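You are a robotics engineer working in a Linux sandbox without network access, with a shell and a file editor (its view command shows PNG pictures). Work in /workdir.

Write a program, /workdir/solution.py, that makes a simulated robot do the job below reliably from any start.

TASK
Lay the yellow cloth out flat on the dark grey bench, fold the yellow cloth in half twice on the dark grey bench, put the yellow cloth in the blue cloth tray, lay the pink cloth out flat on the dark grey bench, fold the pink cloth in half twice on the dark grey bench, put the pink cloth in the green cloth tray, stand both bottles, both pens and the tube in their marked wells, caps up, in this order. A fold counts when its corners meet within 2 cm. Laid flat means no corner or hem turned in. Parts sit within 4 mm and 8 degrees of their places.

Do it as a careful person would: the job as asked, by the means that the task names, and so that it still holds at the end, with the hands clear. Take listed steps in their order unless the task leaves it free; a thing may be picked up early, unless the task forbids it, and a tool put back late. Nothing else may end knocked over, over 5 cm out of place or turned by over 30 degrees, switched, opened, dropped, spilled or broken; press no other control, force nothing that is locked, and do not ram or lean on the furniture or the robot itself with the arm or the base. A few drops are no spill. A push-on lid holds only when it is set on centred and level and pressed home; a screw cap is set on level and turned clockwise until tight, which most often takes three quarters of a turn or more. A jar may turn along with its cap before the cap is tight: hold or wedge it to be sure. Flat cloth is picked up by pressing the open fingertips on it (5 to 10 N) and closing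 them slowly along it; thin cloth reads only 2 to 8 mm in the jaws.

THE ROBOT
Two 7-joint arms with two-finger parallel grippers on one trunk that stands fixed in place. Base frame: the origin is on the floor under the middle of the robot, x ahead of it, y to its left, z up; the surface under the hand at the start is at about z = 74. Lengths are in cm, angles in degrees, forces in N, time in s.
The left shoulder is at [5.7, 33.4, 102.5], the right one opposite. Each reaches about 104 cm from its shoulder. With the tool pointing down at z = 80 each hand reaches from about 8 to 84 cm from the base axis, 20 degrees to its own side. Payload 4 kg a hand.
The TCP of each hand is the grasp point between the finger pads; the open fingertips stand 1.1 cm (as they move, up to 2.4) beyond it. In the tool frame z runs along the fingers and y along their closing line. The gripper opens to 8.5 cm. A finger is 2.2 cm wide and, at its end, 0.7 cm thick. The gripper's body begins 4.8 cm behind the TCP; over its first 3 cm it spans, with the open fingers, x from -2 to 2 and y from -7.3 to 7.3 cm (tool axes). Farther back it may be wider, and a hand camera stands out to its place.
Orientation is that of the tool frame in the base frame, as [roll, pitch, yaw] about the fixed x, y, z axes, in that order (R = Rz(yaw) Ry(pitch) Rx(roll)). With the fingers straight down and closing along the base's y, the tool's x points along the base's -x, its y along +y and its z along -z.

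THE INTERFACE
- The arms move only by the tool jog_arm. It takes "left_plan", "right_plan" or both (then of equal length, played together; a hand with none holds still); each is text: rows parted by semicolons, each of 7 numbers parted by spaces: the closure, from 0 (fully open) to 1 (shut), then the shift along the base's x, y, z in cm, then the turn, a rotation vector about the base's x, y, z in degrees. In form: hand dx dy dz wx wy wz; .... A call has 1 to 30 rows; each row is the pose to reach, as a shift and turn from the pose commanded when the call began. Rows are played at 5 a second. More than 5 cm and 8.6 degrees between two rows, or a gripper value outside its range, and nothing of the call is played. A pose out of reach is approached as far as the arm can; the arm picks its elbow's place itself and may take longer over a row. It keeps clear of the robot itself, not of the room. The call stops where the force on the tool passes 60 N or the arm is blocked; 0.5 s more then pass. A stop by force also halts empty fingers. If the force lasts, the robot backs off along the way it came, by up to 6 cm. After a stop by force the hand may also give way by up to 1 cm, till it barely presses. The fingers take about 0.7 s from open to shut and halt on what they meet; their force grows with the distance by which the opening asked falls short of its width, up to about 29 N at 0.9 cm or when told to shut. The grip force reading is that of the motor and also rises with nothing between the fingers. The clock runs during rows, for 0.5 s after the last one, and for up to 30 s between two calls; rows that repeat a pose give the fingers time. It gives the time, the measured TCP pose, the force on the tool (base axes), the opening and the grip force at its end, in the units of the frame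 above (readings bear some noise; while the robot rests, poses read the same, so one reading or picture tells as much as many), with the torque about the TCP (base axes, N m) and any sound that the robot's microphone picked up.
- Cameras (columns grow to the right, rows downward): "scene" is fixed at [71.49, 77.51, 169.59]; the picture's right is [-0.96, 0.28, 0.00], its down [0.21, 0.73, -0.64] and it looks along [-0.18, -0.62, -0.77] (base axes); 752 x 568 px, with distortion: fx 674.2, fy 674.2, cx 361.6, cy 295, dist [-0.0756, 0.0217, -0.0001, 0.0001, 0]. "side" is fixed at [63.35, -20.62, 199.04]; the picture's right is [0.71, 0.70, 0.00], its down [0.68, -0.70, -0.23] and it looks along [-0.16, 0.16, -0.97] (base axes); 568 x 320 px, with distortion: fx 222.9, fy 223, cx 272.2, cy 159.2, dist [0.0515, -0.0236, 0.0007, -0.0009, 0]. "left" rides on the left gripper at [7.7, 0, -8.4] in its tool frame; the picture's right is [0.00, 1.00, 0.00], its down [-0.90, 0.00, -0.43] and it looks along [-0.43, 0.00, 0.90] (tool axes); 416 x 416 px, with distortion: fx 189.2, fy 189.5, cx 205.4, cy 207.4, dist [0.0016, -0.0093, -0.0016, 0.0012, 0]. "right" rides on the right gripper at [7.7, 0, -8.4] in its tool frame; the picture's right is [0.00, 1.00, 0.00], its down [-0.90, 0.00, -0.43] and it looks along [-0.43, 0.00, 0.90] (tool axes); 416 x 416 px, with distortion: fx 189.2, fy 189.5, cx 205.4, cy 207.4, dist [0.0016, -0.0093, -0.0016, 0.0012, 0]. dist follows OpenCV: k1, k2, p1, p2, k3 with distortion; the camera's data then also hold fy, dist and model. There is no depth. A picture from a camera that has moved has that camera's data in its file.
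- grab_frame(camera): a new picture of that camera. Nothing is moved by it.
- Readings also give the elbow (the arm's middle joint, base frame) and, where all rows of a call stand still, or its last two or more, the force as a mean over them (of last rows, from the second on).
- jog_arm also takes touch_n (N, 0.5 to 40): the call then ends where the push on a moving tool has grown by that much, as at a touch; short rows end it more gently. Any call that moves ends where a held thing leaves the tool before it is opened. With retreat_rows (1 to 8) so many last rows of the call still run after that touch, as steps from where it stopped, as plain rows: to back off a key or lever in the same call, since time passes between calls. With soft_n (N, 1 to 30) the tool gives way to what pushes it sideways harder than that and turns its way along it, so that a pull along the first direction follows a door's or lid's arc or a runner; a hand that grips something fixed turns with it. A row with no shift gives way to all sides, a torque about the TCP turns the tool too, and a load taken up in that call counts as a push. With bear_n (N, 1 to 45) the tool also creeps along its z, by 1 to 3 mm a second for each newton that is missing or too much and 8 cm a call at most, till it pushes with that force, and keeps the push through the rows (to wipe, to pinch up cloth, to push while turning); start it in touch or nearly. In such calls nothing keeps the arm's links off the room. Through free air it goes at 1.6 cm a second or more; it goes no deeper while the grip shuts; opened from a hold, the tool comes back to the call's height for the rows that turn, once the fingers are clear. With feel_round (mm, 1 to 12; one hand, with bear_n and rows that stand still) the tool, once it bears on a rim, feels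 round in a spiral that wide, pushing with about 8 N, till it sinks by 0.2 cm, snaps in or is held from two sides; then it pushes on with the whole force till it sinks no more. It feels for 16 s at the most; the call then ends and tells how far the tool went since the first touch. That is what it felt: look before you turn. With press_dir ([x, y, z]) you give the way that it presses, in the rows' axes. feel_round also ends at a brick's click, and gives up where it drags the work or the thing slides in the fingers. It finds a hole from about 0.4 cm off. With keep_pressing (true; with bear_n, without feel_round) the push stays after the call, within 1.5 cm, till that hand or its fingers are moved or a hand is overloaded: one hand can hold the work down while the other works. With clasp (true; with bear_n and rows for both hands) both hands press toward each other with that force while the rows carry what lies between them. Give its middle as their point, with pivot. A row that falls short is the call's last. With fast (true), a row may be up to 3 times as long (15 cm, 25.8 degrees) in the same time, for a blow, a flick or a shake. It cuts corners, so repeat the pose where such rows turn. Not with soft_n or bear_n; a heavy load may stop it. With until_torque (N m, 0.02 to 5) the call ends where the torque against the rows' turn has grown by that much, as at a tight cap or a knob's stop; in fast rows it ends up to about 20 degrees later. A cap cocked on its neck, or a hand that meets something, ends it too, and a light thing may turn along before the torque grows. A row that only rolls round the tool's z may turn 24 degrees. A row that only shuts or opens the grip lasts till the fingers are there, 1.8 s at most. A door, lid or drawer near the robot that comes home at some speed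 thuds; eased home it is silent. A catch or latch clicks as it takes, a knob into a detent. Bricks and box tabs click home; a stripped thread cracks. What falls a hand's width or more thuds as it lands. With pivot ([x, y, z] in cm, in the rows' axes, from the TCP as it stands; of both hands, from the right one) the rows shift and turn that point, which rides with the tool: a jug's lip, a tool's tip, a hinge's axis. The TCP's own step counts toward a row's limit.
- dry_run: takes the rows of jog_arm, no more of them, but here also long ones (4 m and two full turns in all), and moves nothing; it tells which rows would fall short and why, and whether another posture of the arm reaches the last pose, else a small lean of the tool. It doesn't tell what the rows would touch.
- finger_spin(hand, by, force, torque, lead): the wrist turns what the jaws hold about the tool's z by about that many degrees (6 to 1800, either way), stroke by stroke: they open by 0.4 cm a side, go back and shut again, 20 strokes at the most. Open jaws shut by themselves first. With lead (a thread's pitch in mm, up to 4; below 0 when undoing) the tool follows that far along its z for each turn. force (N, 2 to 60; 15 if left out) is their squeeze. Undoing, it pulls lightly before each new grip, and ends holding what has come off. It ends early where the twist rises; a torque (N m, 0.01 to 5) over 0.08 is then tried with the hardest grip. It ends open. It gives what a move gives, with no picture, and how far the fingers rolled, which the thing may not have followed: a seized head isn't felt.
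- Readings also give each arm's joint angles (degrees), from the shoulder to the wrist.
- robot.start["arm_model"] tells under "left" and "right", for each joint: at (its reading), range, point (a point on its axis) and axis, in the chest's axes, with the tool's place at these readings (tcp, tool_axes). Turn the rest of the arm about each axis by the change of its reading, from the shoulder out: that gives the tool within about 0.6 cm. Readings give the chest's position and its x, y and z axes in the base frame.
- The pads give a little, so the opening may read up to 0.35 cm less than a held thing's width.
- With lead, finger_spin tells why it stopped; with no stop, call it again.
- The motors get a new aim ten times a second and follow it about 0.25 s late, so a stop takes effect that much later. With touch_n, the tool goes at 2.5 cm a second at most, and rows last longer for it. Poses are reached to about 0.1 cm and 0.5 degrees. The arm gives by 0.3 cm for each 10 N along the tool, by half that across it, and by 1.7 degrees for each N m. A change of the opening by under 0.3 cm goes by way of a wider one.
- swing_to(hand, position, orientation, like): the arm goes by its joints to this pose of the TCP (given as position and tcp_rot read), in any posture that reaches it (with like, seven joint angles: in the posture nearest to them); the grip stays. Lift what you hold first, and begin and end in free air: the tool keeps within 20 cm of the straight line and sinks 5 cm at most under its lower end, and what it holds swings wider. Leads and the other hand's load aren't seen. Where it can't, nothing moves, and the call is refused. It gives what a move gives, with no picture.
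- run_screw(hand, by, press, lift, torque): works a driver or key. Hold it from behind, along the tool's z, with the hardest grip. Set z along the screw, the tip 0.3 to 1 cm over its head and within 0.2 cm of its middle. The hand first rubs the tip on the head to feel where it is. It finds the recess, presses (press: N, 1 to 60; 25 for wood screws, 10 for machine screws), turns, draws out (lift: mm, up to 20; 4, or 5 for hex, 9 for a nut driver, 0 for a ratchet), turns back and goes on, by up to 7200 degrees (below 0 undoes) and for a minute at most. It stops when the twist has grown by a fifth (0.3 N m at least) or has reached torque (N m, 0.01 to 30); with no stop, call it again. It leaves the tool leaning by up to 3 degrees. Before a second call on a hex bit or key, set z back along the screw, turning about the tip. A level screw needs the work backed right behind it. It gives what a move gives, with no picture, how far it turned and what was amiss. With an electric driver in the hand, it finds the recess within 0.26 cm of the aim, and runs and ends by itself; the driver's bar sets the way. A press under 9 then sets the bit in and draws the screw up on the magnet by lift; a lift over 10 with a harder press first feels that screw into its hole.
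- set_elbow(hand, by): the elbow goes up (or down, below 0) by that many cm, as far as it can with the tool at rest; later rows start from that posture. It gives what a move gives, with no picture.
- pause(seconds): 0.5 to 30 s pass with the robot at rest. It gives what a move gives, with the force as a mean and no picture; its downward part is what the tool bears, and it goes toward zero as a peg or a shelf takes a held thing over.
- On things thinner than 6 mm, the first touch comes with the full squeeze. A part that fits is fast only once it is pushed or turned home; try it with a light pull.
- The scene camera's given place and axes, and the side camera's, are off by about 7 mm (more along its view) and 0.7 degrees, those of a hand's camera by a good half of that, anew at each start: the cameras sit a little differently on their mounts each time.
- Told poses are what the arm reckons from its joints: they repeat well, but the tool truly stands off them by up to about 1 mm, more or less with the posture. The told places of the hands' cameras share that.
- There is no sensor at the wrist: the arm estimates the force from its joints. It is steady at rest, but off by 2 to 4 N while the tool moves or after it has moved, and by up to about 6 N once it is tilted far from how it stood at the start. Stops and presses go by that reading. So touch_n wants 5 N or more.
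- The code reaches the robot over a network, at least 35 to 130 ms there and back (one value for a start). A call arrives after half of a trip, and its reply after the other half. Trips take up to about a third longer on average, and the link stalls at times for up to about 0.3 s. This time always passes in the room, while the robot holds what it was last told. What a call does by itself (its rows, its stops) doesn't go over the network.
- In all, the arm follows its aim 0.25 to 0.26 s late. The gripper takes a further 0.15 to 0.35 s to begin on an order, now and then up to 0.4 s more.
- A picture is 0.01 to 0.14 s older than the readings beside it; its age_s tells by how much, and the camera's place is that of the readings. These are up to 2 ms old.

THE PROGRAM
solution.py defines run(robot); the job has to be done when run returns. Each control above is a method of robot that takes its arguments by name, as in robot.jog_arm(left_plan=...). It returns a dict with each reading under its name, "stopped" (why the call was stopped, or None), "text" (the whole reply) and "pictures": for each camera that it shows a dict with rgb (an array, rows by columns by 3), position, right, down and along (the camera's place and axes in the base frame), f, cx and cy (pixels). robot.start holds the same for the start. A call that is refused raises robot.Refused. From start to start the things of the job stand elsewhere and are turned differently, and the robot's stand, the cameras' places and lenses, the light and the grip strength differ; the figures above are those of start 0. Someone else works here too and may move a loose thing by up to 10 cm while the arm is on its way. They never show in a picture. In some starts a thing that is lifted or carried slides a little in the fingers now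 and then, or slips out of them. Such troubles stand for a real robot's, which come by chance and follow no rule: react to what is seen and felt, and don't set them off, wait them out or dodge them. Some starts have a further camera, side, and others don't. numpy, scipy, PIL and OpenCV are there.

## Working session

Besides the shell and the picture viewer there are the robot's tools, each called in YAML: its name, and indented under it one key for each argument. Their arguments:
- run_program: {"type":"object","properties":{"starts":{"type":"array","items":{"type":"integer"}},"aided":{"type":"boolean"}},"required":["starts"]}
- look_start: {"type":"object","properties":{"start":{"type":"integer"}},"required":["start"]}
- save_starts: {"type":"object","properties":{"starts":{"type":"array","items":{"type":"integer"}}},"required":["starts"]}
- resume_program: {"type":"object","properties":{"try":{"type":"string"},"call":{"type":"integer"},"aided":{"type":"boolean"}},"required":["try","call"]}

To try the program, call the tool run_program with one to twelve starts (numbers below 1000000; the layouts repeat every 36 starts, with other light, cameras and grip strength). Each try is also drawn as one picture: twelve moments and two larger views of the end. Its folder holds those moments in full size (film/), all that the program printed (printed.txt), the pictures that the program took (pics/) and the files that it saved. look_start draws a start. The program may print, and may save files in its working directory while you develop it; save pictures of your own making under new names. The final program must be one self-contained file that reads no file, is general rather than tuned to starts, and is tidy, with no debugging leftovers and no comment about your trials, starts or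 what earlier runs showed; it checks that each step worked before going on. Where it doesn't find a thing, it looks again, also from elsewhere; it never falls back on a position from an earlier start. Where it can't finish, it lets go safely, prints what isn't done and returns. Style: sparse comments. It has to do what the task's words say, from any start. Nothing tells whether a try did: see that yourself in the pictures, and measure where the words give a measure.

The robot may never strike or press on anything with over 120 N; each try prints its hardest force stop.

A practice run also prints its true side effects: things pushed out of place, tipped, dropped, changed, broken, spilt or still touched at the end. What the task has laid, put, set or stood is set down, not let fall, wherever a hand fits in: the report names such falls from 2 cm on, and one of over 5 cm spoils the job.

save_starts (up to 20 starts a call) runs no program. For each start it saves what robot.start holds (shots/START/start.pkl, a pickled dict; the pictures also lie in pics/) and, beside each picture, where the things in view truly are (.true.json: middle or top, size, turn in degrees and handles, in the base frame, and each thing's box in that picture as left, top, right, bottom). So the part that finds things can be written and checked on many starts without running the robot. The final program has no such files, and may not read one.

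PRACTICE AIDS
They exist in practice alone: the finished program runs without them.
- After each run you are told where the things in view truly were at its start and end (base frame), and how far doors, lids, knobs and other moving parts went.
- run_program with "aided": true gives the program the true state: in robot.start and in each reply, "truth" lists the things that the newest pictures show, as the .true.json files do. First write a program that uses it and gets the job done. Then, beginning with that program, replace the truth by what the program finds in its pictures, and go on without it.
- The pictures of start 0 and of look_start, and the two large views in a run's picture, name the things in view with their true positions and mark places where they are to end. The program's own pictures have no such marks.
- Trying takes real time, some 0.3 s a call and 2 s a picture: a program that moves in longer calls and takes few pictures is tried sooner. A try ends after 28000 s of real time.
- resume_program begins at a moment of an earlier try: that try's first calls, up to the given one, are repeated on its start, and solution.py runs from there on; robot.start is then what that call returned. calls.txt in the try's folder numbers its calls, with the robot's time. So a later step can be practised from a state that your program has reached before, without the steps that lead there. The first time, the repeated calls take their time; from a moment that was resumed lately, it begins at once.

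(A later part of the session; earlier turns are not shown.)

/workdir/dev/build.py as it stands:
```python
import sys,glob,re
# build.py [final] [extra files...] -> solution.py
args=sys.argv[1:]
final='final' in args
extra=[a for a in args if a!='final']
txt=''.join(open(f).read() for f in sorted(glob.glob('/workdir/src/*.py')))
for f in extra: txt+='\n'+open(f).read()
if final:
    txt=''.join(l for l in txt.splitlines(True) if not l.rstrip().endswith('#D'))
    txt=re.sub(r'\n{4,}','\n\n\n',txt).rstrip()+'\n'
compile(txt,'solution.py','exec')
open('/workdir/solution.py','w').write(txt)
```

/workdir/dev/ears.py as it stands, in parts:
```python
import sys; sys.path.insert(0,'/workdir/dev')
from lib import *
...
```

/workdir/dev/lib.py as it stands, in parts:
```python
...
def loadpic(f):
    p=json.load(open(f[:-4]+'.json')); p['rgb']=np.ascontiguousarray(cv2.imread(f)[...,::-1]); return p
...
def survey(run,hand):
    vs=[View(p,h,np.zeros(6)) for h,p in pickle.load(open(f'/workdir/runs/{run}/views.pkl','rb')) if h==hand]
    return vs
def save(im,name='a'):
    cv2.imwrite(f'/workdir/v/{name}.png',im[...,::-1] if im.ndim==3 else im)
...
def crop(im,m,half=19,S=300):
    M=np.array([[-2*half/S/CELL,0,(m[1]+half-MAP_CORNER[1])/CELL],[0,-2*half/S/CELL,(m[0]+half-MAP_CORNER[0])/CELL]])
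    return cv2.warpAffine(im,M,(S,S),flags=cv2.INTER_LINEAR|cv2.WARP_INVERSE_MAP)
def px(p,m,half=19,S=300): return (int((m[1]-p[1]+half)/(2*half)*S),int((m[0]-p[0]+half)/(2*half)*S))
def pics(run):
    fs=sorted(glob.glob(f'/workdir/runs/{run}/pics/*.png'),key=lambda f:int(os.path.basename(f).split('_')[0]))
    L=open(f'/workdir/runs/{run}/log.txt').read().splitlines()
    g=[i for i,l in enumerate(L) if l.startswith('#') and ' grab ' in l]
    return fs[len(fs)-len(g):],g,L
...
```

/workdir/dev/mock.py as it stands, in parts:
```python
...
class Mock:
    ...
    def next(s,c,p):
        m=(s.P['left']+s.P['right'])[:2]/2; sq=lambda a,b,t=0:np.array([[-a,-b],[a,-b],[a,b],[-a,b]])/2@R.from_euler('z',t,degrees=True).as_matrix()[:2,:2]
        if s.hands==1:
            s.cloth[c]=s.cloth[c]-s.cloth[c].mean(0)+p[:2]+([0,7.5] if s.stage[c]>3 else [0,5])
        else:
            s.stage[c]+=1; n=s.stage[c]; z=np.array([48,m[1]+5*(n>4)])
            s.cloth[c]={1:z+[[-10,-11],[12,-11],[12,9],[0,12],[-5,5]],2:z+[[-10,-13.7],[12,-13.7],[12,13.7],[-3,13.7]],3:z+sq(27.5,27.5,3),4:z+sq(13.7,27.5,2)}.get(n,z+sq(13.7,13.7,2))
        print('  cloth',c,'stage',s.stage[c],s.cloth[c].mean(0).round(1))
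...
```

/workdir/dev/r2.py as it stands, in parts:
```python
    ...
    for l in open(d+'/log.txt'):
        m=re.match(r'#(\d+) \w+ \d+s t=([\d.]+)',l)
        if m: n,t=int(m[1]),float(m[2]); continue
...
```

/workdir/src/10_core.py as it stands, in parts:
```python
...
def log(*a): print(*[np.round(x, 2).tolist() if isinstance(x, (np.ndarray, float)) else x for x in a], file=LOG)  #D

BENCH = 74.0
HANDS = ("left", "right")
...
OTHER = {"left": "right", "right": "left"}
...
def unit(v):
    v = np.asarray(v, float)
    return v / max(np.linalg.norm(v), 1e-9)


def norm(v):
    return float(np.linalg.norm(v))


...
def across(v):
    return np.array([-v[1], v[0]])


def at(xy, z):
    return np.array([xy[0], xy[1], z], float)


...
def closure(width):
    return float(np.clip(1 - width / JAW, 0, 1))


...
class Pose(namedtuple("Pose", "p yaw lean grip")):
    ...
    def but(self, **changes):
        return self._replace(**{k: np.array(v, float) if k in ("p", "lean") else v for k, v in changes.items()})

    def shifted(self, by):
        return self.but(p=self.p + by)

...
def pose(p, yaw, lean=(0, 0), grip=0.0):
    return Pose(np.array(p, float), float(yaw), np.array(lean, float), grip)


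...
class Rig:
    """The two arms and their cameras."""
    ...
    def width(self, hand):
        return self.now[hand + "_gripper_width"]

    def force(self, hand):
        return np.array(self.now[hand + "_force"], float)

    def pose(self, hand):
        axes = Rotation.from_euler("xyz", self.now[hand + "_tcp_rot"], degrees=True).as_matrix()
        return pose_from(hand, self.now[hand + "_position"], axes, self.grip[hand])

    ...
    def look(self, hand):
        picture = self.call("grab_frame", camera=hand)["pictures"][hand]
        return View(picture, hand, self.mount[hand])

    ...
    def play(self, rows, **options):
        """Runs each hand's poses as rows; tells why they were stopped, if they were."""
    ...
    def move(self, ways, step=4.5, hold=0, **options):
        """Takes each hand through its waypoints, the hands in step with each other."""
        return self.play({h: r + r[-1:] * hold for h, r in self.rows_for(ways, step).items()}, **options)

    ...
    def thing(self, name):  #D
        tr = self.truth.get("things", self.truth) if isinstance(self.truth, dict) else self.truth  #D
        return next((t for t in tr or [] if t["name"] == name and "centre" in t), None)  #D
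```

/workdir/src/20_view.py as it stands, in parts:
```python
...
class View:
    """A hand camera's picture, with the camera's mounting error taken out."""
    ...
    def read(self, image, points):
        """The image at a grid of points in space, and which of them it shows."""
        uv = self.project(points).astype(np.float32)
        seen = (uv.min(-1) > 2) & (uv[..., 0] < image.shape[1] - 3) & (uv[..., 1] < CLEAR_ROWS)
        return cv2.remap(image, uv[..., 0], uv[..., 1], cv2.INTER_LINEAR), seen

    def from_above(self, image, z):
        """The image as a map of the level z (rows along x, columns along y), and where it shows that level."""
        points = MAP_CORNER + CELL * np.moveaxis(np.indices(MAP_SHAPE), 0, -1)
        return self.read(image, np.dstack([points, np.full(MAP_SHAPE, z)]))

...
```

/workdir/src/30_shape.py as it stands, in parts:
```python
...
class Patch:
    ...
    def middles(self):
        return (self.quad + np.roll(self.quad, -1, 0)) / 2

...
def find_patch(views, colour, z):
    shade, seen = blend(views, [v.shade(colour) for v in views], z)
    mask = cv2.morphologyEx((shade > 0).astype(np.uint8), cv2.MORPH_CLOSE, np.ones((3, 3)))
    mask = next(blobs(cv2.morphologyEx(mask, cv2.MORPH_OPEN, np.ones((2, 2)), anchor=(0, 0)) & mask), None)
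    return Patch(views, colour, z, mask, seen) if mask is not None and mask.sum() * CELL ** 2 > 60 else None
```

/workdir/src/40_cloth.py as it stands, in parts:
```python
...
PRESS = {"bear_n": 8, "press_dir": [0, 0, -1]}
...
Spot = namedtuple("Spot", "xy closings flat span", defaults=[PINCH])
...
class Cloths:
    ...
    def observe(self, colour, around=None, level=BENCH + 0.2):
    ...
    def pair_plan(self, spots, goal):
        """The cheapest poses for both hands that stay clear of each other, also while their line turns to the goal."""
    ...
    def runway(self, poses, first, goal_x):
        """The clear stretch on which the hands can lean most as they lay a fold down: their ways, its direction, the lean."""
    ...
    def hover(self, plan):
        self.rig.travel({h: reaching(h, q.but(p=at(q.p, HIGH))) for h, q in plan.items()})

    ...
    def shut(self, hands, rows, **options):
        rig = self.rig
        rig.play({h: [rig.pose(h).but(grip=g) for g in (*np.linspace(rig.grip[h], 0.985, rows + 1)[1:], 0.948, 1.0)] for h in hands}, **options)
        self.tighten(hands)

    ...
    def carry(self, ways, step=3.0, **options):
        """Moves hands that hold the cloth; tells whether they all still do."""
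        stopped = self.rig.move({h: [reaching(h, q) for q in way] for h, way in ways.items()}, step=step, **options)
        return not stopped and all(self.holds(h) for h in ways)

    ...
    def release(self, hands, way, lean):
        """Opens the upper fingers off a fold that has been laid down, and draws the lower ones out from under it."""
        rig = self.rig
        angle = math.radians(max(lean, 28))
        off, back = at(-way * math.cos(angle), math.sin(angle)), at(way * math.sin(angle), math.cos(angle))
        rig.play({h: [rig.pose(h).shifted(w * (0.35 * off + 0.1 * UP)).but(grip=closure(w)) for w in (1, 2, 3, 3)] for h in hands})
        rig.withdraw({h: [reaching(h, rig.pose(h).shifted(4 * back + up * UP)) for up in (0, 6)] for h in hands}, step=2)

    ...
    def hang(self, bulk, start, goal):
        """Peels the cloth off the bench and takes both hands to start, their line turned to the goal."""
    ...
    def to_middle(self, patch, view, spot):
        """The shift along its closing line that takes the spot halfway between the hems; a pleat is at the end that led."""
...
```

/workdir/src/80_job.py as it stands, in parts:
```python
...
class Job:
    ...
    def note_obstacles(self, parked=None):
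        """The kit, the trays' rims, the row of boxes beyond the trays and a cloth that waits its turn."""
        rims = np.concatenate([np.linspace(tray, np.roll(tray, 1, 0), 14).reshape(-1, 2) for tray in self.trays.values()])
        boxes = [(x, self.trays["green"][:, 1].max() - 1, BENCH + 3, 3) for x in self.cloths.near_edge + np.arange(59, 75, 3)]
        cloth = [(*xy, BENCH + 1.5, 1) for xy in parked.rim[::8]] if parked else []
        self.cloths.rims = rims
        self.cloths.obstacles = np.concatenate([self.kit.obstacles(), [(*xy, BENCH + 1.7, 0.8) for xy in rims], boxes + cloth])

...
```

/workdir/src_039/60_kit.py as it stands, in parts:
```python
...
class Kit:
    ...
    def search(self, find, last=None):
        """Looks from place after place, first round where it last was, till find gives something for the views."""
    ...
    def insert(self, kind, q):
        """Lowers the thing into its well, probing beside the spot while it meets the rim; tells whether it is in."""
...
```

```bash
cd /workdir && cat > dev/fp2.py <<'E'
# fp2.py RUN key size : blended ortho view after each fold with true corners
import sys; sys.path.insert(0,'/workdir/dev')
from lib import *
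S=int(sys.argv[3]); ims=[]; H=float(sys.argv[4]) if len(sys.argv)>4 else 12
for d in sorted(glob.glob('/workdir/runs/'+sys.argv[1]+'*')):
    run=os.path.basename(d); fs,g,L=pics(run)
    mounts=dict(zip(HANDS,[np.array(eval(l[6:l.index(']')+1])) for l in L if l.startswith('mount')]))
    for i,l in enumerate(L):
        if l.startswith(sys.argv[2]):
            j=next((j for j in range(i+1,len(L)) if L[j].startswith('SEEN')),None)
            if j is None or not any(x.startswith('SPY laid') for x in L[i:j]): continue
            k=max(k for k,x in enumerate(g) if x<j)
            c=np.array(eval(L[j][L[j].index('[['):]))
            v=View(loadpic(fs[k]),'right',mounts['right'])
            col=L[j].split()[1]
            p=find_patch([v],col,BENCH+.8)
            im,seen=v.from_above(v.rgb,BENCH+.6)
            im=crop(im,p.middle,H,S).astype(np.float32)
            im=np.clip(im+1.5*(im-cv2.GaussianBlur(im,(0,0),S/40)),0,255).astype(np.uint8)
            for n,q in enumerate(c): cv2.putText(im,str(n),tuple(np.add(px(q,p.middle,H,S),(-3,4))),0,.4,(255,0,0))
            cv2.putText(im,'%s%s'%(run.split('start')[1],[x for x in L[:i] if x[0]=='#'][-1].split()[0]),(2,S-4),0,.45,(0,255,255))
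            ims.append(im)
cols=1800//S; ims+=[ims[0]*0]*(-len(ims)%cols)
save(np.vstack([np.hstack(ims[i:i+cols]) for i in range(0,len(ims),cols)]))
E
python3 dev/fp2.py 050 "FOLD False" 300
```

```text
(no output)
```

View /workdir/v/a.png

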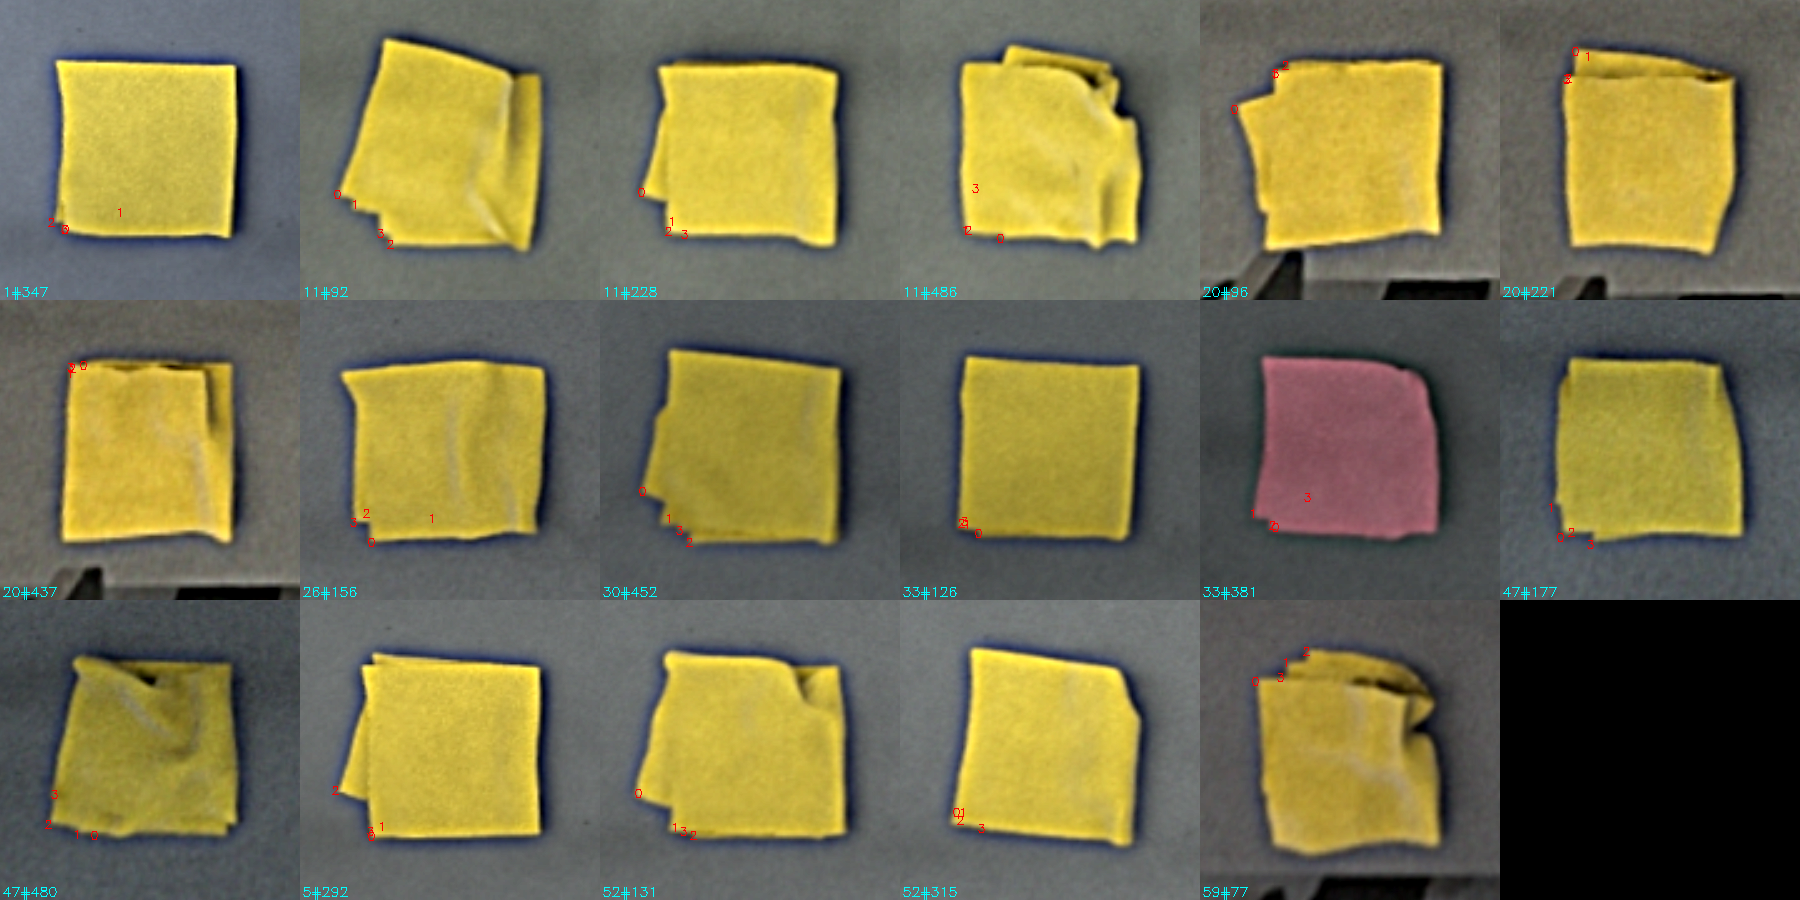

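```bash
cd /workdir; cat dev/xb.py | head -120
```

```text
def setup(robot, mounts, zone, colour="yellow"):
    rig = Rig(robot)
    rig.mount = dict(zip(HANDS, map(np.array, mounts)))
    for h in HANDS:
        rig.grip[h] = closure(rig.width(h))
    c = Cloths(rig)
    c.centre, c.colour = np.array(zone), colour
    return rig, c

S1 = ([[-0.02, 0.04, 1.46, 0.15, 0.45, -0.24], [0.39, -0.27, 0.44, 0.13, -0.1, -0.25]], [46.0, -1.7])
S16 = ([[0.35, 0.14, -0.05, 0.05, -0.33, -0.09], [0.02, -0.2, -1.12, -0.66, 0.1, -0.25]], [46.0, -6.5])

def shot(c, cam, what=""):
    c.rig.call("grab_frame", camera=cam)
    t = c.rig.thing(c.colour + " cloth")
    s = " ".join("%.1f,%.1f,%.1f" % tuple(p) for p in t["own_corners"]) if t else "-"
    k = np.array(t["own_corners"]) if t else np.zeros((4, 3))
    d = np.round(np.linalg.norm((k - np.roll(k, -1, 0))[:, :2], axis=1), 1).tolist()
    print(what, "w %.2f/%.0f %.2f/%.0f" % (c.rig.width("left"), c.rig.now["left_grip_force"], c.rig.width("right"), c.rig.now["right_grip_force"]), "top", t and t["top_z"], s, d)
    return k

def gather(c, plan, w0, n=10, end=0.0):
    rig = c.rig
    rig.move({h: [q.shifted([0, 0, 4]), q.shifted([0, 0, 0.9])] for h, q in plan.items()})
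    rig.play({h: [rig.pose(h)] * 6 for h in plan}, **PRESS)
    grips = [*np.linspace(closure(w0), 0.985, n)[1:], 0.948, 1.0]
    rig.play({h: [rig.pose(h).but(grip=g) for g in grips] for h in plan}, **PRESS)
    c.tighten(plan)

def lay_folded(c, way, low=4.2, lean=0, step=2.5, reach=23):
    rig = c.rig
    poses = {h: rig.pose(h) for h in HANDS}
    path = [(0, 15.8, 0), (10, 12.3, 0), (reach - 3, low + 1, lean), (reach, low, lean)]
    rig.move({h: [q.but(p=at(q.p[:2] + d * way, BENCH + z), lean=q.lean - l * way) for d, z, l in path] for h, q in poses.items()}, step=step)

def release_folded(c, way):
    rig = c.rig
    rig.move({h: rig.pose(h).but(grip=closure(4)) for h in HANDS}, hold=1)
    rig.move({h: [rig.pose(h).shifted(at(d * way, z)) for d, z in [(2.5, 1.2), (3.5, 3), (3.5, 9)]] for h in HANDS}, step=2.5)

S30 = ([[0.3, 0.01, -0.07, -0.26, -0.11, -0.01], [0.02, 0.19, -0.73, -0.33, -0.16, -0.03]], [46.0, -6.5])

def slanted(xy, z, way, angle, width, yaw, side=(0, 0), held=None):
    """fingers point against way; the lower fingertip's outer edge is at xy, z"""
    a = math.radians(angle)
    d, e = at(-way * math.sin(a), -math.cos(a)), at(-way * math.cos(a), math.sin(a))
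    q = pose(at(xy, z) - tip_length(width) * d + (width / 2 + 0.7) * e, yaw, -angle * way + np.array(side), closure(width))
    return q if held is None else q.but(grip=1.0)

def gather2(c, plan, W, unpin=2.2, up=0.6):
    rig = c.rig
    rig.move({h: [q.shifted([0, 0, 4]), q.shifted([0, 0, 0.9])] for h, q in plan.items()})
    rig.play({h: [rig.pose(h)] * 6 for h in plan}, **PRESS)
    rig.play({h: [rig.pose(h).but(grip=g) for g in [*np.linspace(closure(W), closure(unpin), 9)[1:], closure(unpin)]] for h in plan}, **PRESS)
    rig.play({h: [rig.pose(h).shifted([0, 0, up]).but(grip=g) for g in [closure(unpin), closure(unpin), *np.linspace(closure(unpin), 0.985, 4)[1:], 0.948, 1.0]] for h in plan})
    c.tighten(plan)

def land2(c, way, lean, clear=0.25, reach=25):
    rig = c.rig
    poses = {h: rig.pose(h) for h in HANDS}
    low = 2.57 * math.cos(math.radians(lean)) + 0.95 * math.sin(math.radians(lean)) + clear
    path = [(0, 15.8, 0), (10, 12.3, lean / 2), (reach - 6, low + 1.5, lean), (reach - 4, low, lean), (reach, low, lean)]
    print("stop", rig.move({h: [q.but(p=at(q.p[:2] + d * way, BENCH + z), lean=q.lean - l * way) for d, z, l in path] for h, q in poses.items()}, step=2.5))

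def release2(c, hands, way, lean, opening=3.0):
    rig = c.rig
    a = math.radians(lean)
    e = at(-way * math.cos(a), math.sin(a))
    back = at(way * math.sin(a), math.cos(a))
    q = {h: rig.pose(h) for h in hands}
    rig.play({h: [q[h].shifted(0.35 * w * e + [0, 0, 0.1 * w]).but(grip=closure(w)) for w in (1, 2, opening, opening)] for h in hands})
    rig.move({h: [rig.pose(h).shifted(4 * back), rig.pose(h).shifted(4 * back + [0, 0, 6])] for h in hands}, step=2)
```

```bash
cd /workdir && cat > dev/cfg.py <<'E'
# cfg.py RUNDIR -> dev/cur.py with that run's mounts, zone and obstacles source
import sys,re
out={}
for run in sys.argv[1:]:
    L=open(f'/workdir/runs/{run}/log.txt').read().splitlines()
    m=[eval(l[6:l.index(']')+1]) for l in L if l.startswith('mount')][:2]
    z=[l for l in L if l.startswith('zone')][0]
    clocks=[float(re.search(r't=([\d.]+)',l)[1]) for l in L if l.startswith('#')]
    out[run]=(m,eval(z[5:z.index(']')+1]),float(z.split()[-1]),clocks)
open('/workdir/dev/cur.py','w').write('RUNS=%r\n'%out+'''
def resume(robot, colour="yellow"):
    t = robot.start["clock"]
    name = min(RUNS, key=lambda r: min(abs(c - t) for c in RUNS[r][3]) + (0 if not ONLY or r in ONLY else 9))
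    mounts, zone, edge, _ = RUNS[name]
    job = Job(Rig(robot)); rig, c = job.rig, job.cloths
    rig.mount = dict(zip(HANDS, map(np.array, mounts)))
    c.centre, c.near_edge, c.colour = np.array(zone), edge, colour
    y = zone[1] - 17.5
    for k, x in (("green", edge + 3.5), ("blue", edge + 26)):
        job.trays[k] = np.array([[x, y], [x + 19.5, y], [x + 19.5, y - 19.5], [x, y - 19.5]])
    job.kit.obstacles = lambda: np.zeros((0, 4))
    job.note_obstacles()
    print("resumed", name)
    return job, rig, c
ONLY = ()
''')
E
python3 dev/cfg.py 050_start11 050_start20 050_start52 050_start59 050_start26
cat > dev/x9.py <<'E'

def corners(c):
    t = c.rig.thing(c.colour + " cloth")
    return np.array(t["own_corners"]) if t else np.zeros((4, 3))

def fold_plan(c, patch, span, apart=10.4):
    rig = c.rig
    lines = [(patch.middles[k], patch.middles[k + 2]) for k in (0, 1)]
    a, b = min(lines, key=lambda line: norm(line[1] - line[0]))
    along = unit(b - a); inset = (norm(b - a) - apart) / 2
    ends = [Spot(xy, [across(along)], True, span) for xy in (a + inset * along, b - inset * along)]
    choices = [(*c.pair_plan(spots, 180), spots) for spots in (dict(zip(HANDS, ends)), dict(zip(HANDS, ends[::-1])))]
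    _, plan, spots = min(choices, key=lambda choice: choice[0])
    c.hover(plan)
    views = {h: rig.look(h) for h in HANDS}
    shift = sum(c.to_middle(patch, views[h], spots[h]) for h in HANDS) / 2
    return {h: q.shifted(at(shift, 0)) for h, q in plan.items()}, (a + b) / 2

def run(robot):
    job, rig, c = resume(robot)
    patch = c.observe("yellow", level=BENCH + 0.4)
    k0 = corners(c)
    plan, mid = fold_plan(c, patch, SPAN)
    side = min(HANDS, key=lambda h: abs(plan[h].p[0] - k0[:, 0].mean()))
    print("open side", side, "corners", k0.tolist(), "mid", np.round(plan[side].p, 1))
    def shot(what):
        rig.look(side); k = corners(c)
        print(what, "w %.2f %.2f" % (rig.width(side), rig.width(OTHER[side])), "F", np.round(rig.force(side)), "M", rig.now[side + "_moment"], "in", np.round(np.abs(k0[:, 1] - mid[1]) - np.abs(k[:, 1] - mid[1]), 1), "z", np.round(k[:, 2] - 74, 1))
    P = dict(PRESS, bear_n=FORCE)
    rig.move({h: [q.shifted([0, 0, 4]), q.shifted([0, 0, 0.8])] for h, q in plan.items()})
    rig.play({h: [rig.pose(h)] * 6 for h in plan}, **P)
    shot("pressed")
    last = SPAN
    for w in STAGES:
        rig.play({h: [rig.pose(h).but(grip=closure(v)) for v in (*np.linspace(last, w, 4)[1:], w)] for h in plan}, **P)
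        shot("to %.1f" % w); last = w
    rig.play({h: [rig.pose(h).shifted([0, 0, UNPIN])] * 2 for h in plan})
    shot("unpinned")
    c.shut(plan, 3)
    shot("shut")
    poses = c.hang(np.zeros(2), at(mid, BENCH + 17), 180)
    shot("hanging")
    if poses and LAND:
        ways, way, lean = c.runway(poses, False, 54)
        c.carry(ways, step=2.5); shot("laid")
        c.release(HANDS, way, lean)
        c.observe("yellow", level=BENCH + 0.8)
        print(corners(c).tolist())
SPAN, FORCE, STAGES, UNPIN, LAND = 7.2, 8, (5.5, 3.8, 2.2), 0.6, False
ONLY = ("050_start11",)
E
python3 dev/build.py dev/cur.py dev/x9.py; grep -n "" runs/050_start11/calls.txt | sed -n '88,94p' | cut -c1-150
```

```text
88:88 194.0 s jog_arm
89:89 195.7 s jog_arm
90:90 198.1 s jog_arm
91:91 198.1 s grab_frame
92:92 198.2 s grab_frame
93:93 203.6 s jog_arm
94:94 203.7 s grab_frame
```

resume_program:
  try: "runs/050_start11"
  call: 90
  aided: true

```text
start 11: the program ran to its end; ended at 226 s after 21 calls; force stops 0; side effects: yellow cloth is still touched; picture: runs/051_start11/film.png
truly, at the start (base frame, cm): yellow cloth middle [49.9, -2.5, 75.6], its own corners [[41.0, -1.1, 74.1], [40.2, -8.1, 74.1], [59.0, -1.0, 74.1], [50.1, 5.5, 74.3]], 33% lying open; dark grey bench top [53.8, -13.0, 74.0], turned -90.0 degrees; blue cloth tray top [54.3, -44.5, 74.4], turned -90.0 degrees; pink cloth middle [59.2, -23.6, 75.6], its own corners [[50.3, -27.5, 74.1], [57.6, -25.3, 74.1], [68.2, -31.3, 74.1], [58.5, -27.3, 74.6]], 30% lying open; green cloth tray top [31.8, -44.5, 74.4], turned -90.0 degrees; kit block middle [64.9, 12.8, 75.5], turned 171.0 degrees; alcohol bottle middle [45.9, 26.8, 78.7], turned -109.0 degrees; cleaner bottle middle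 [27.2, 7.2, 78.7], turned 147.0 degrees; swab tube middle [51.0, 14.4, 78.1], turned -132.0 degrees; flux pen middle [39.1, 9.7, 74.8], turned 26.0 degrees; oil pen middle [26.5, 19.0, 74.8], turned 2.0 degrees; green cloth tray middle [31.8, -44.5, 75.2], turned -90.0 degrees; blue cloth tray middle [54.3, -44.5, 75.2], turned -90.0 degrees
truly, at the end (base frame, cm): yellow cloth middle [43.9, -15.1, 84.0], its own corners [[40.7, -14.6, 74.8], [38.6, -13.4, 79.3], [37.4, -16.1, 78.1], [37.5, -15.4, 78.0]], 10% lying open; dark grey bench top [53.8, -13.0, 74.0], turned -90.0 degrees; blue cloth tray top [54.3, -44.5, 74.4], turned -90.0 degrees; pink cloth middle [79.9, -15.7, 75.8], its own corners [[78.9, -18.5, 74.1], [76.8, -2.3, 74.1], [77.0, -15.3, 74.1], [78.8, -26.7, 76.5]], 33% lying open; green cloth tray top [31.8, -44.5, 74.4], turned -90.0 degrees; kit block middle [64.9, 12.8, 75.5], turned 171.0 degrees; alcohol bottle middle [45.9, 26.8, 78.7], turned -109.0 degrees; cleaner bottle middle [27.2, 7.2, 78.7], turned 147.0 degrees; swab tube middle [51.0, 14.4, 78.1], turned -132.0 degrees; flux pen middle [36.4, 13.7, 74.8], turned 26.0 degrees; oil pen middle [26.5, 19.0, 74.8], turned 2.0 degrees; blue cloth tray middle [54.3, -44.5, 75.2], turned -90.0 degrees; green cloth tray middle [31.8, -44.5, 75.2], turned -90.0 degrees; tissue box middle [83.3, -37.0, 76.7], turned -91.0 degrees
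resumed 050_start11
open side left corners [[37.2, -1.2, 74.1], [37.1, -1.5, 74.8], [37.2, -29.0, 74.2], [37.5, -28.6, 74.1]] mid [ 38.2 -15.   75.8]
pressed w 7.33 7.30 F [-1.  0.  8.] M [0.4, 0.04, 0.13] in [ 0.   0.1 -0.1  0. ] z [0.1 0.8 0.3 0.1]
to 5.5 w 5.38 5.44 F [-0.  1.  8.] M [0.07, -0.08, 0.1] in [1.1 1.3 0.7 0.8] z [0.1 0.8 0.3 0.1]
to 3.8 w 3.71 3.68 F [-2.  2.  8.] M [0.1, -0.37, 0.23] in [1.8 1.9 1.7 1.8] z [0.1 0.8 0.3 0.1]
to 2.2 w 2.21 2.18 F [-2.  1.  9.] M [0.18, -0.41, 0.22] in [2.8 2.9 2.5 2.5] z [0.1 0.8 0.3 0.1]
unpinned w 2.11 2.08 F [-2. -0.  1.] M [0.19, -0.43, 0.1] in [2.2 2.3 2.6 2.6] z [0.1 0.8 0.3 0.1]
shut w 0.67 0.61 F [-2.  0.  1.] M [0.2, -0.42, 0.21] in [1.2 1.4 3.3 3.2] z [0.1 0.8 0.2 0.1]
hanging w 0.67 0.61 F [-1. -0. -1.] M [0.18, -0.51, 0.21] in [13.5 11.9 12.6 12.9] z [0.8 5.3 4.1 4. ]
```

```bash
cd /workdir && cat dev/last.py && cat > dev/st.py <<'E'
# st.py RUN n size [x0 y0 x1 y1]: last n hand pictures, cropped, contrast-boosted
import sys,glob,os,cv2,numpy as np
rows=[]
n,S=int(sys.argv[2]),int(sys.argv[3]); b=list(map(int,sys.argv[4:8])) or [108,150,308,350]
for run in sys.argv[1].split(','):
    fs=sorted(glob.glob(f'/workdir/runs/{run}*/pics/*.png'),key=lambda f:int(os.path.basename(f).split('_')[0]))[-n:]
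    ims=[]
    for f in fs:
        im=cv2.imread(f)[b[1]:b[3],b[0]:b[2]]; im=cv2.resize(im,(S,S*(b[3]-b[1])//(b[2]-b[0])),interpolation=cv2.INTER_CUBIC).astype(np.float32)
        ims.append(np.clip(im+1.2*(im-cv2.GaussianBlur(im,(0,0),S/40)),0,255).astype(np.uint8))
    c=min(n,1900//S); ims+=[ims[0]*0]*(-len(ims)%c)
    rows+=[np.hstack(ims[i:i+c]) for i in range(0,len(ims),c)]
cv2.imwrite('/workdir/v/a.png',np.vstack(rows))
E
python3 dev/st.py 051 7 460 88 170 328 390
```

```text
# last.py RUN n size [x0 y0 x1 y1] : the last n pictures of a run, cropped and contrast-stretched
import sys,glob,os,cv2,numpy as np
run=sorted(glob.glob('/workdir/runs/'+sys.argv[1]+'*'))[-1]
fs=sorted(glob.glob(run+'/pics/*.png'),key=lambda f:int(os.path.basename(f).split('_')[0]))
fs=eval('fs['+sys.argv[2]+']'); S=int(sys.argv[3]); ims=[]
for f in fs:
    im=cv2.imread(f)
    if len(sys.argv)>4 and 'scene' not in f:
        x0,y0,x1,y1=map(int,sys.argv[4:8]); im=im[y0:y1,x0:x1]
    elif 'scene' in f: im=im[130:430,170:470]
    im=cv2.resize(im,(S,S),interpolation=cv2.INTER_CUBIC).astype(np.float32)
    im=im+1.2*(im-cv2.GaussianBlur(im,(0,0),S/30))
    im=np.clip(im,0,255).astype(np.uint8)
    cv2.putText(im,os.path.basename(f)[:-4],(3,12),0,.4,(0,0,255)); ims.append(im)
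cols=min(len(ims),max(1,1600//S)); ims+=[ims[0]*0]*(-len(ims)%cols)
cv2.imwrite('/workdir/v/a.png',np.vstack([np.hstack(ims[i:i+cols]) for i in range(0,len(ims),cols)]))
```

View /workdir/v/a.png

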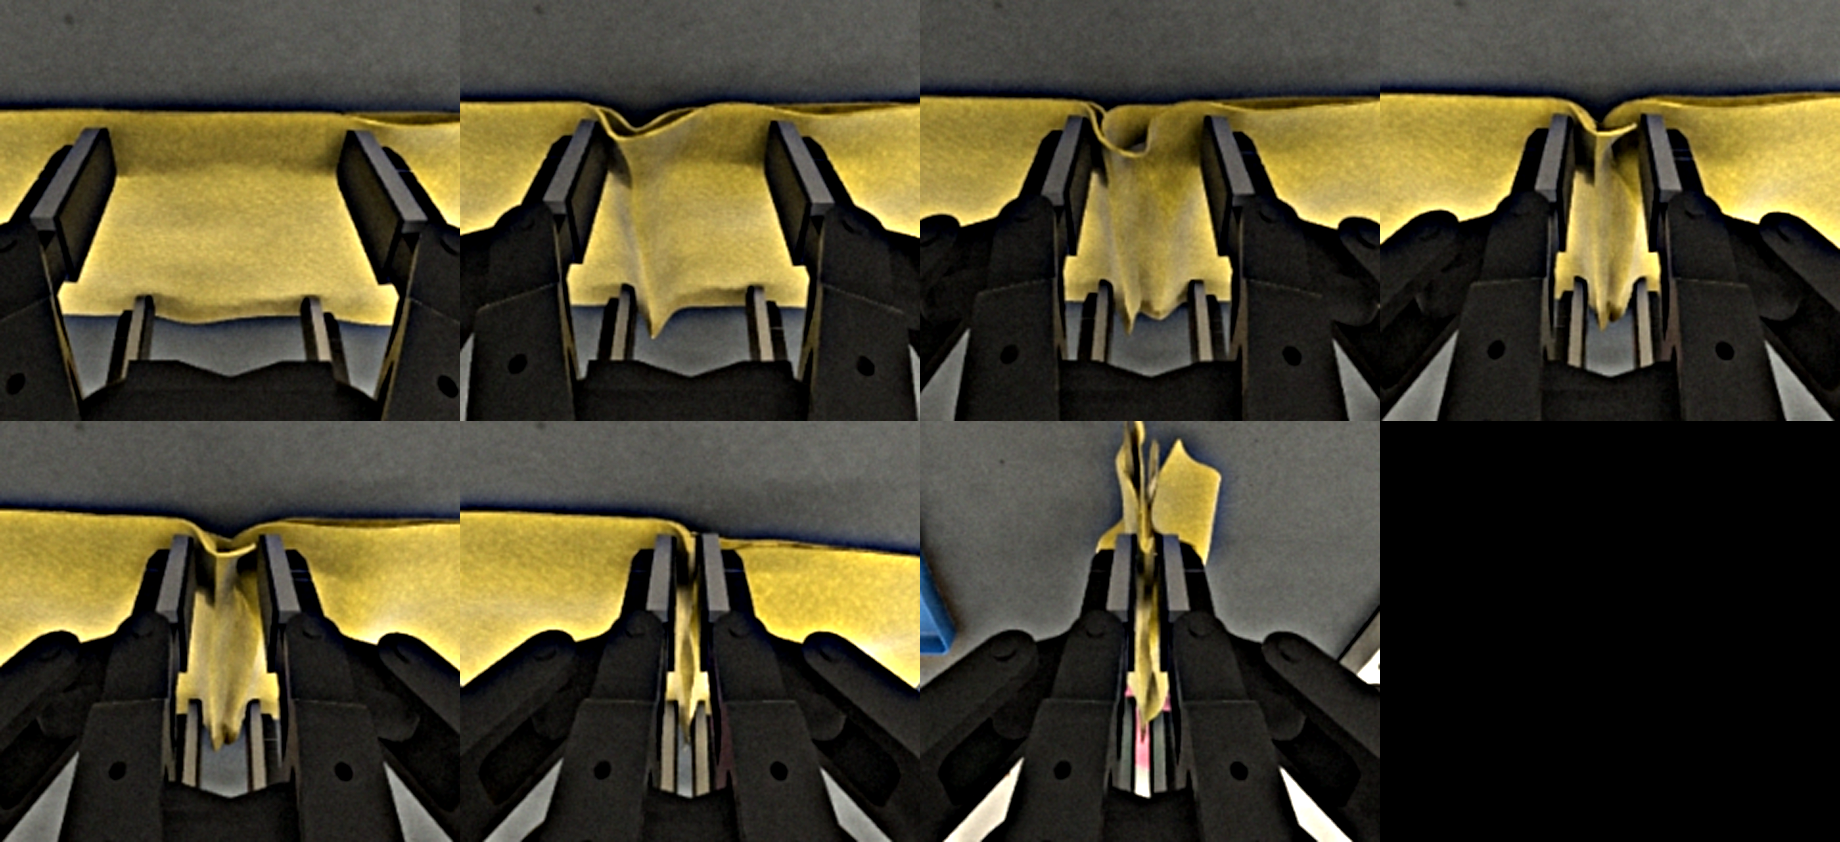

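```bash
cd /workdir && sed -i 's/^SPAN, FORCE.*/SPAN, FORCE, STAGES, UNPIN, LAND = 4.5, 8, (3.3, 2.2, 1.3), 0.4, True/' dev/x9.py && python3 dev/build.py dev/cur.py dev/x9.py
```

```text
(no output)
```

resume_program:
  try: "runs/050_start11"
  call: 90
  aided: true

```text
start 11: the program ran to its end; ended at 240 s after 28 calls; force stops 0; side effects: none; picture: runs/052_start11/film.png
truly, at the start (base frame, cm): yellow cloth middle [49.9, -2.5, 75.6], its own corners [[41.0, -1.1, 74.1], [40.2, -8.1, 74.1], [59.0, -1.0, 74.1], [50.1, 5.5, 74.3]], 33% lying open; dark grey bench top [53.8, -13.0, 74.0], turned -90.0 degrees; blue cloth tray top [54.3, -44.5, 74.4], turned -90.0 degrees; pink cloth middle [59.2, -23.6, 75.6], its own corners [[50.3, -27.5, 74.1], [57.6, -25.3, 74.1], [68.2, -31.3, 74.1], [58.5, -27.3, 74.6]], 30% lying open; green cloth tray top [31.8, -44.5, 74.4], turned -90.0 degrees; kit block middle [64.9, 12.8, 75.5], turned 171.0 degrees; alcohol bottle middle [45.9, 26.8, 78.7], turned -109.0 degrees; cleaner bottle middle [27.2, 7.2, 78.7], turned 147.0 degrees; swab tube middle [51.0, 14.4, 78.1], turned -132.0 degrees; flux pen middle [39.1, 9.7, 74.8], turned 26.0 degrees; oil pen middle [26.5, 19.0, 74.8], turned 2.0 degrees; green cloth tray middle [31.8, -44.5, 75.2], turned -90.0 degrees; blue cloth tray middle [54.3, -44.5, 75.2], turned -90.0 degrees
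truly, at the end (base frame, cm): yellow cloth middle [41.9, -13.8, 74.6], its own corners [[35.0, -7.3, 74.2], [34.8, -7.9, 74.9], [34.9, -8.0, 74.1], [36.8, -7.6, 74.2]], 26% lying open; dark grey bench top [53.8, -13.0, 74.0], turned -90.0 degrees; blue cloth tray top [54.3, -44.5, 74.4], turned -90.0 degrees; pink cloth middle [79.9, -15.7, 75.8], its own corners [[78.9, -18.5, 74.1], [76.8, -2.3, 74.1], [77.0, -15.3, 74.1], [78.8, -26.7, 76.5]], 33% lying open; green cloth tray top [31.8, -44.5, 74.4], turned -90.0 degrees; kit block middle [64.9, 12.8, 75.5], turned 171.0 degrees; alcohol bottle middle [45.9, 26.8, 78.7], turned -109.0 degrees; cleaner bottle middle [27.2, 7.2, 78.7], turned 147.0 degrees; swab tube middle [51.0, 14.4, 78.1], turned -132.0 degrees; flux pen middle [36.4, 13.7, 74.8], turned 26.0 degrees; oil pen middle [26.5, 19.0, 74.8], turned 2.0 degrees; blue cloth tray middle [54.3, -44.5, 75.2], turned -90.0 degrees; green cloth tray middle [31.8, -44.5, 75.2], turned -90.0 degrees
resumed 050_start11
open side left corners [[37.2, -1.2, 74.1], [37.1, -1.5, 74.8], [37.2, -29.0, 74.2], [37.5, -28.6, 74.1]] mid [ 38.1 -15.1  76.4]
pressed w 4.54 4.51 F [-3.  2.  8.] M [0.11, -0.21, 0.05] in [ 0.   0.1 -0.1  0. ] z [0.1 0.8 0.2 0.1]
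to 3.3 w 3.23 3.33 F [-1. -0.  8.] M [0.17, -0.24, 0.0] in [0.8 0.9 0.5 0.5] z [0.1 0.8 0.3 0.1]
to 2.2 w 2.11 2.11 F [-1.  1.  8.] M [0.06, -0.27, 0.06] in [1.4 1.5 1.1 1.1] z [0.1 0.8 0.3 0.1]
to 1.3 w 1.25 1.25 F [-2.  0.  8.] M [0.02, -0.45, 0.19] in [1.9 1.9 1.5 1.5] z [0.1 0.8 0.3 0.1]
unpinned w 1.22 1.25 F [-1.  0.  2.] M [0.0, -0.46, 0.16] in [1.7 1.8 1.6 1.6] z [0.1 0.8 0.3 0.1]
shut w 0.26 0.38 F [-2.  1.  4.] M [0.08, -0.54, 0.25] in [1.8 1.9 1.8 1.8] z [0.1 0.8 0.3 0.1]
hanging w 0.26 0.38 F [-1.  1. -0.] M [-0.09, -0.25, 0.12] in [14.  11.3 10.9 11.1] z [2.2 3.4 2.8 2.7]
laid w 0.29 0.38 F [-1.  3.  4.] M [-0.36, -0.28, -0.04] in [6.3 6.6 6.6 5.8] z [0.2 0.8 0.1 0.2]
[[35.0, -7.3, 74.2], [34.8, -7.9, 74.9], [34.9, -8.0, 74.1], [36.8, -7.6, 74.2]]
```

```bash
cd /workdir && python3 dev/st.py 052 10 380 108 170 308 350
```

```text
(no output)
```

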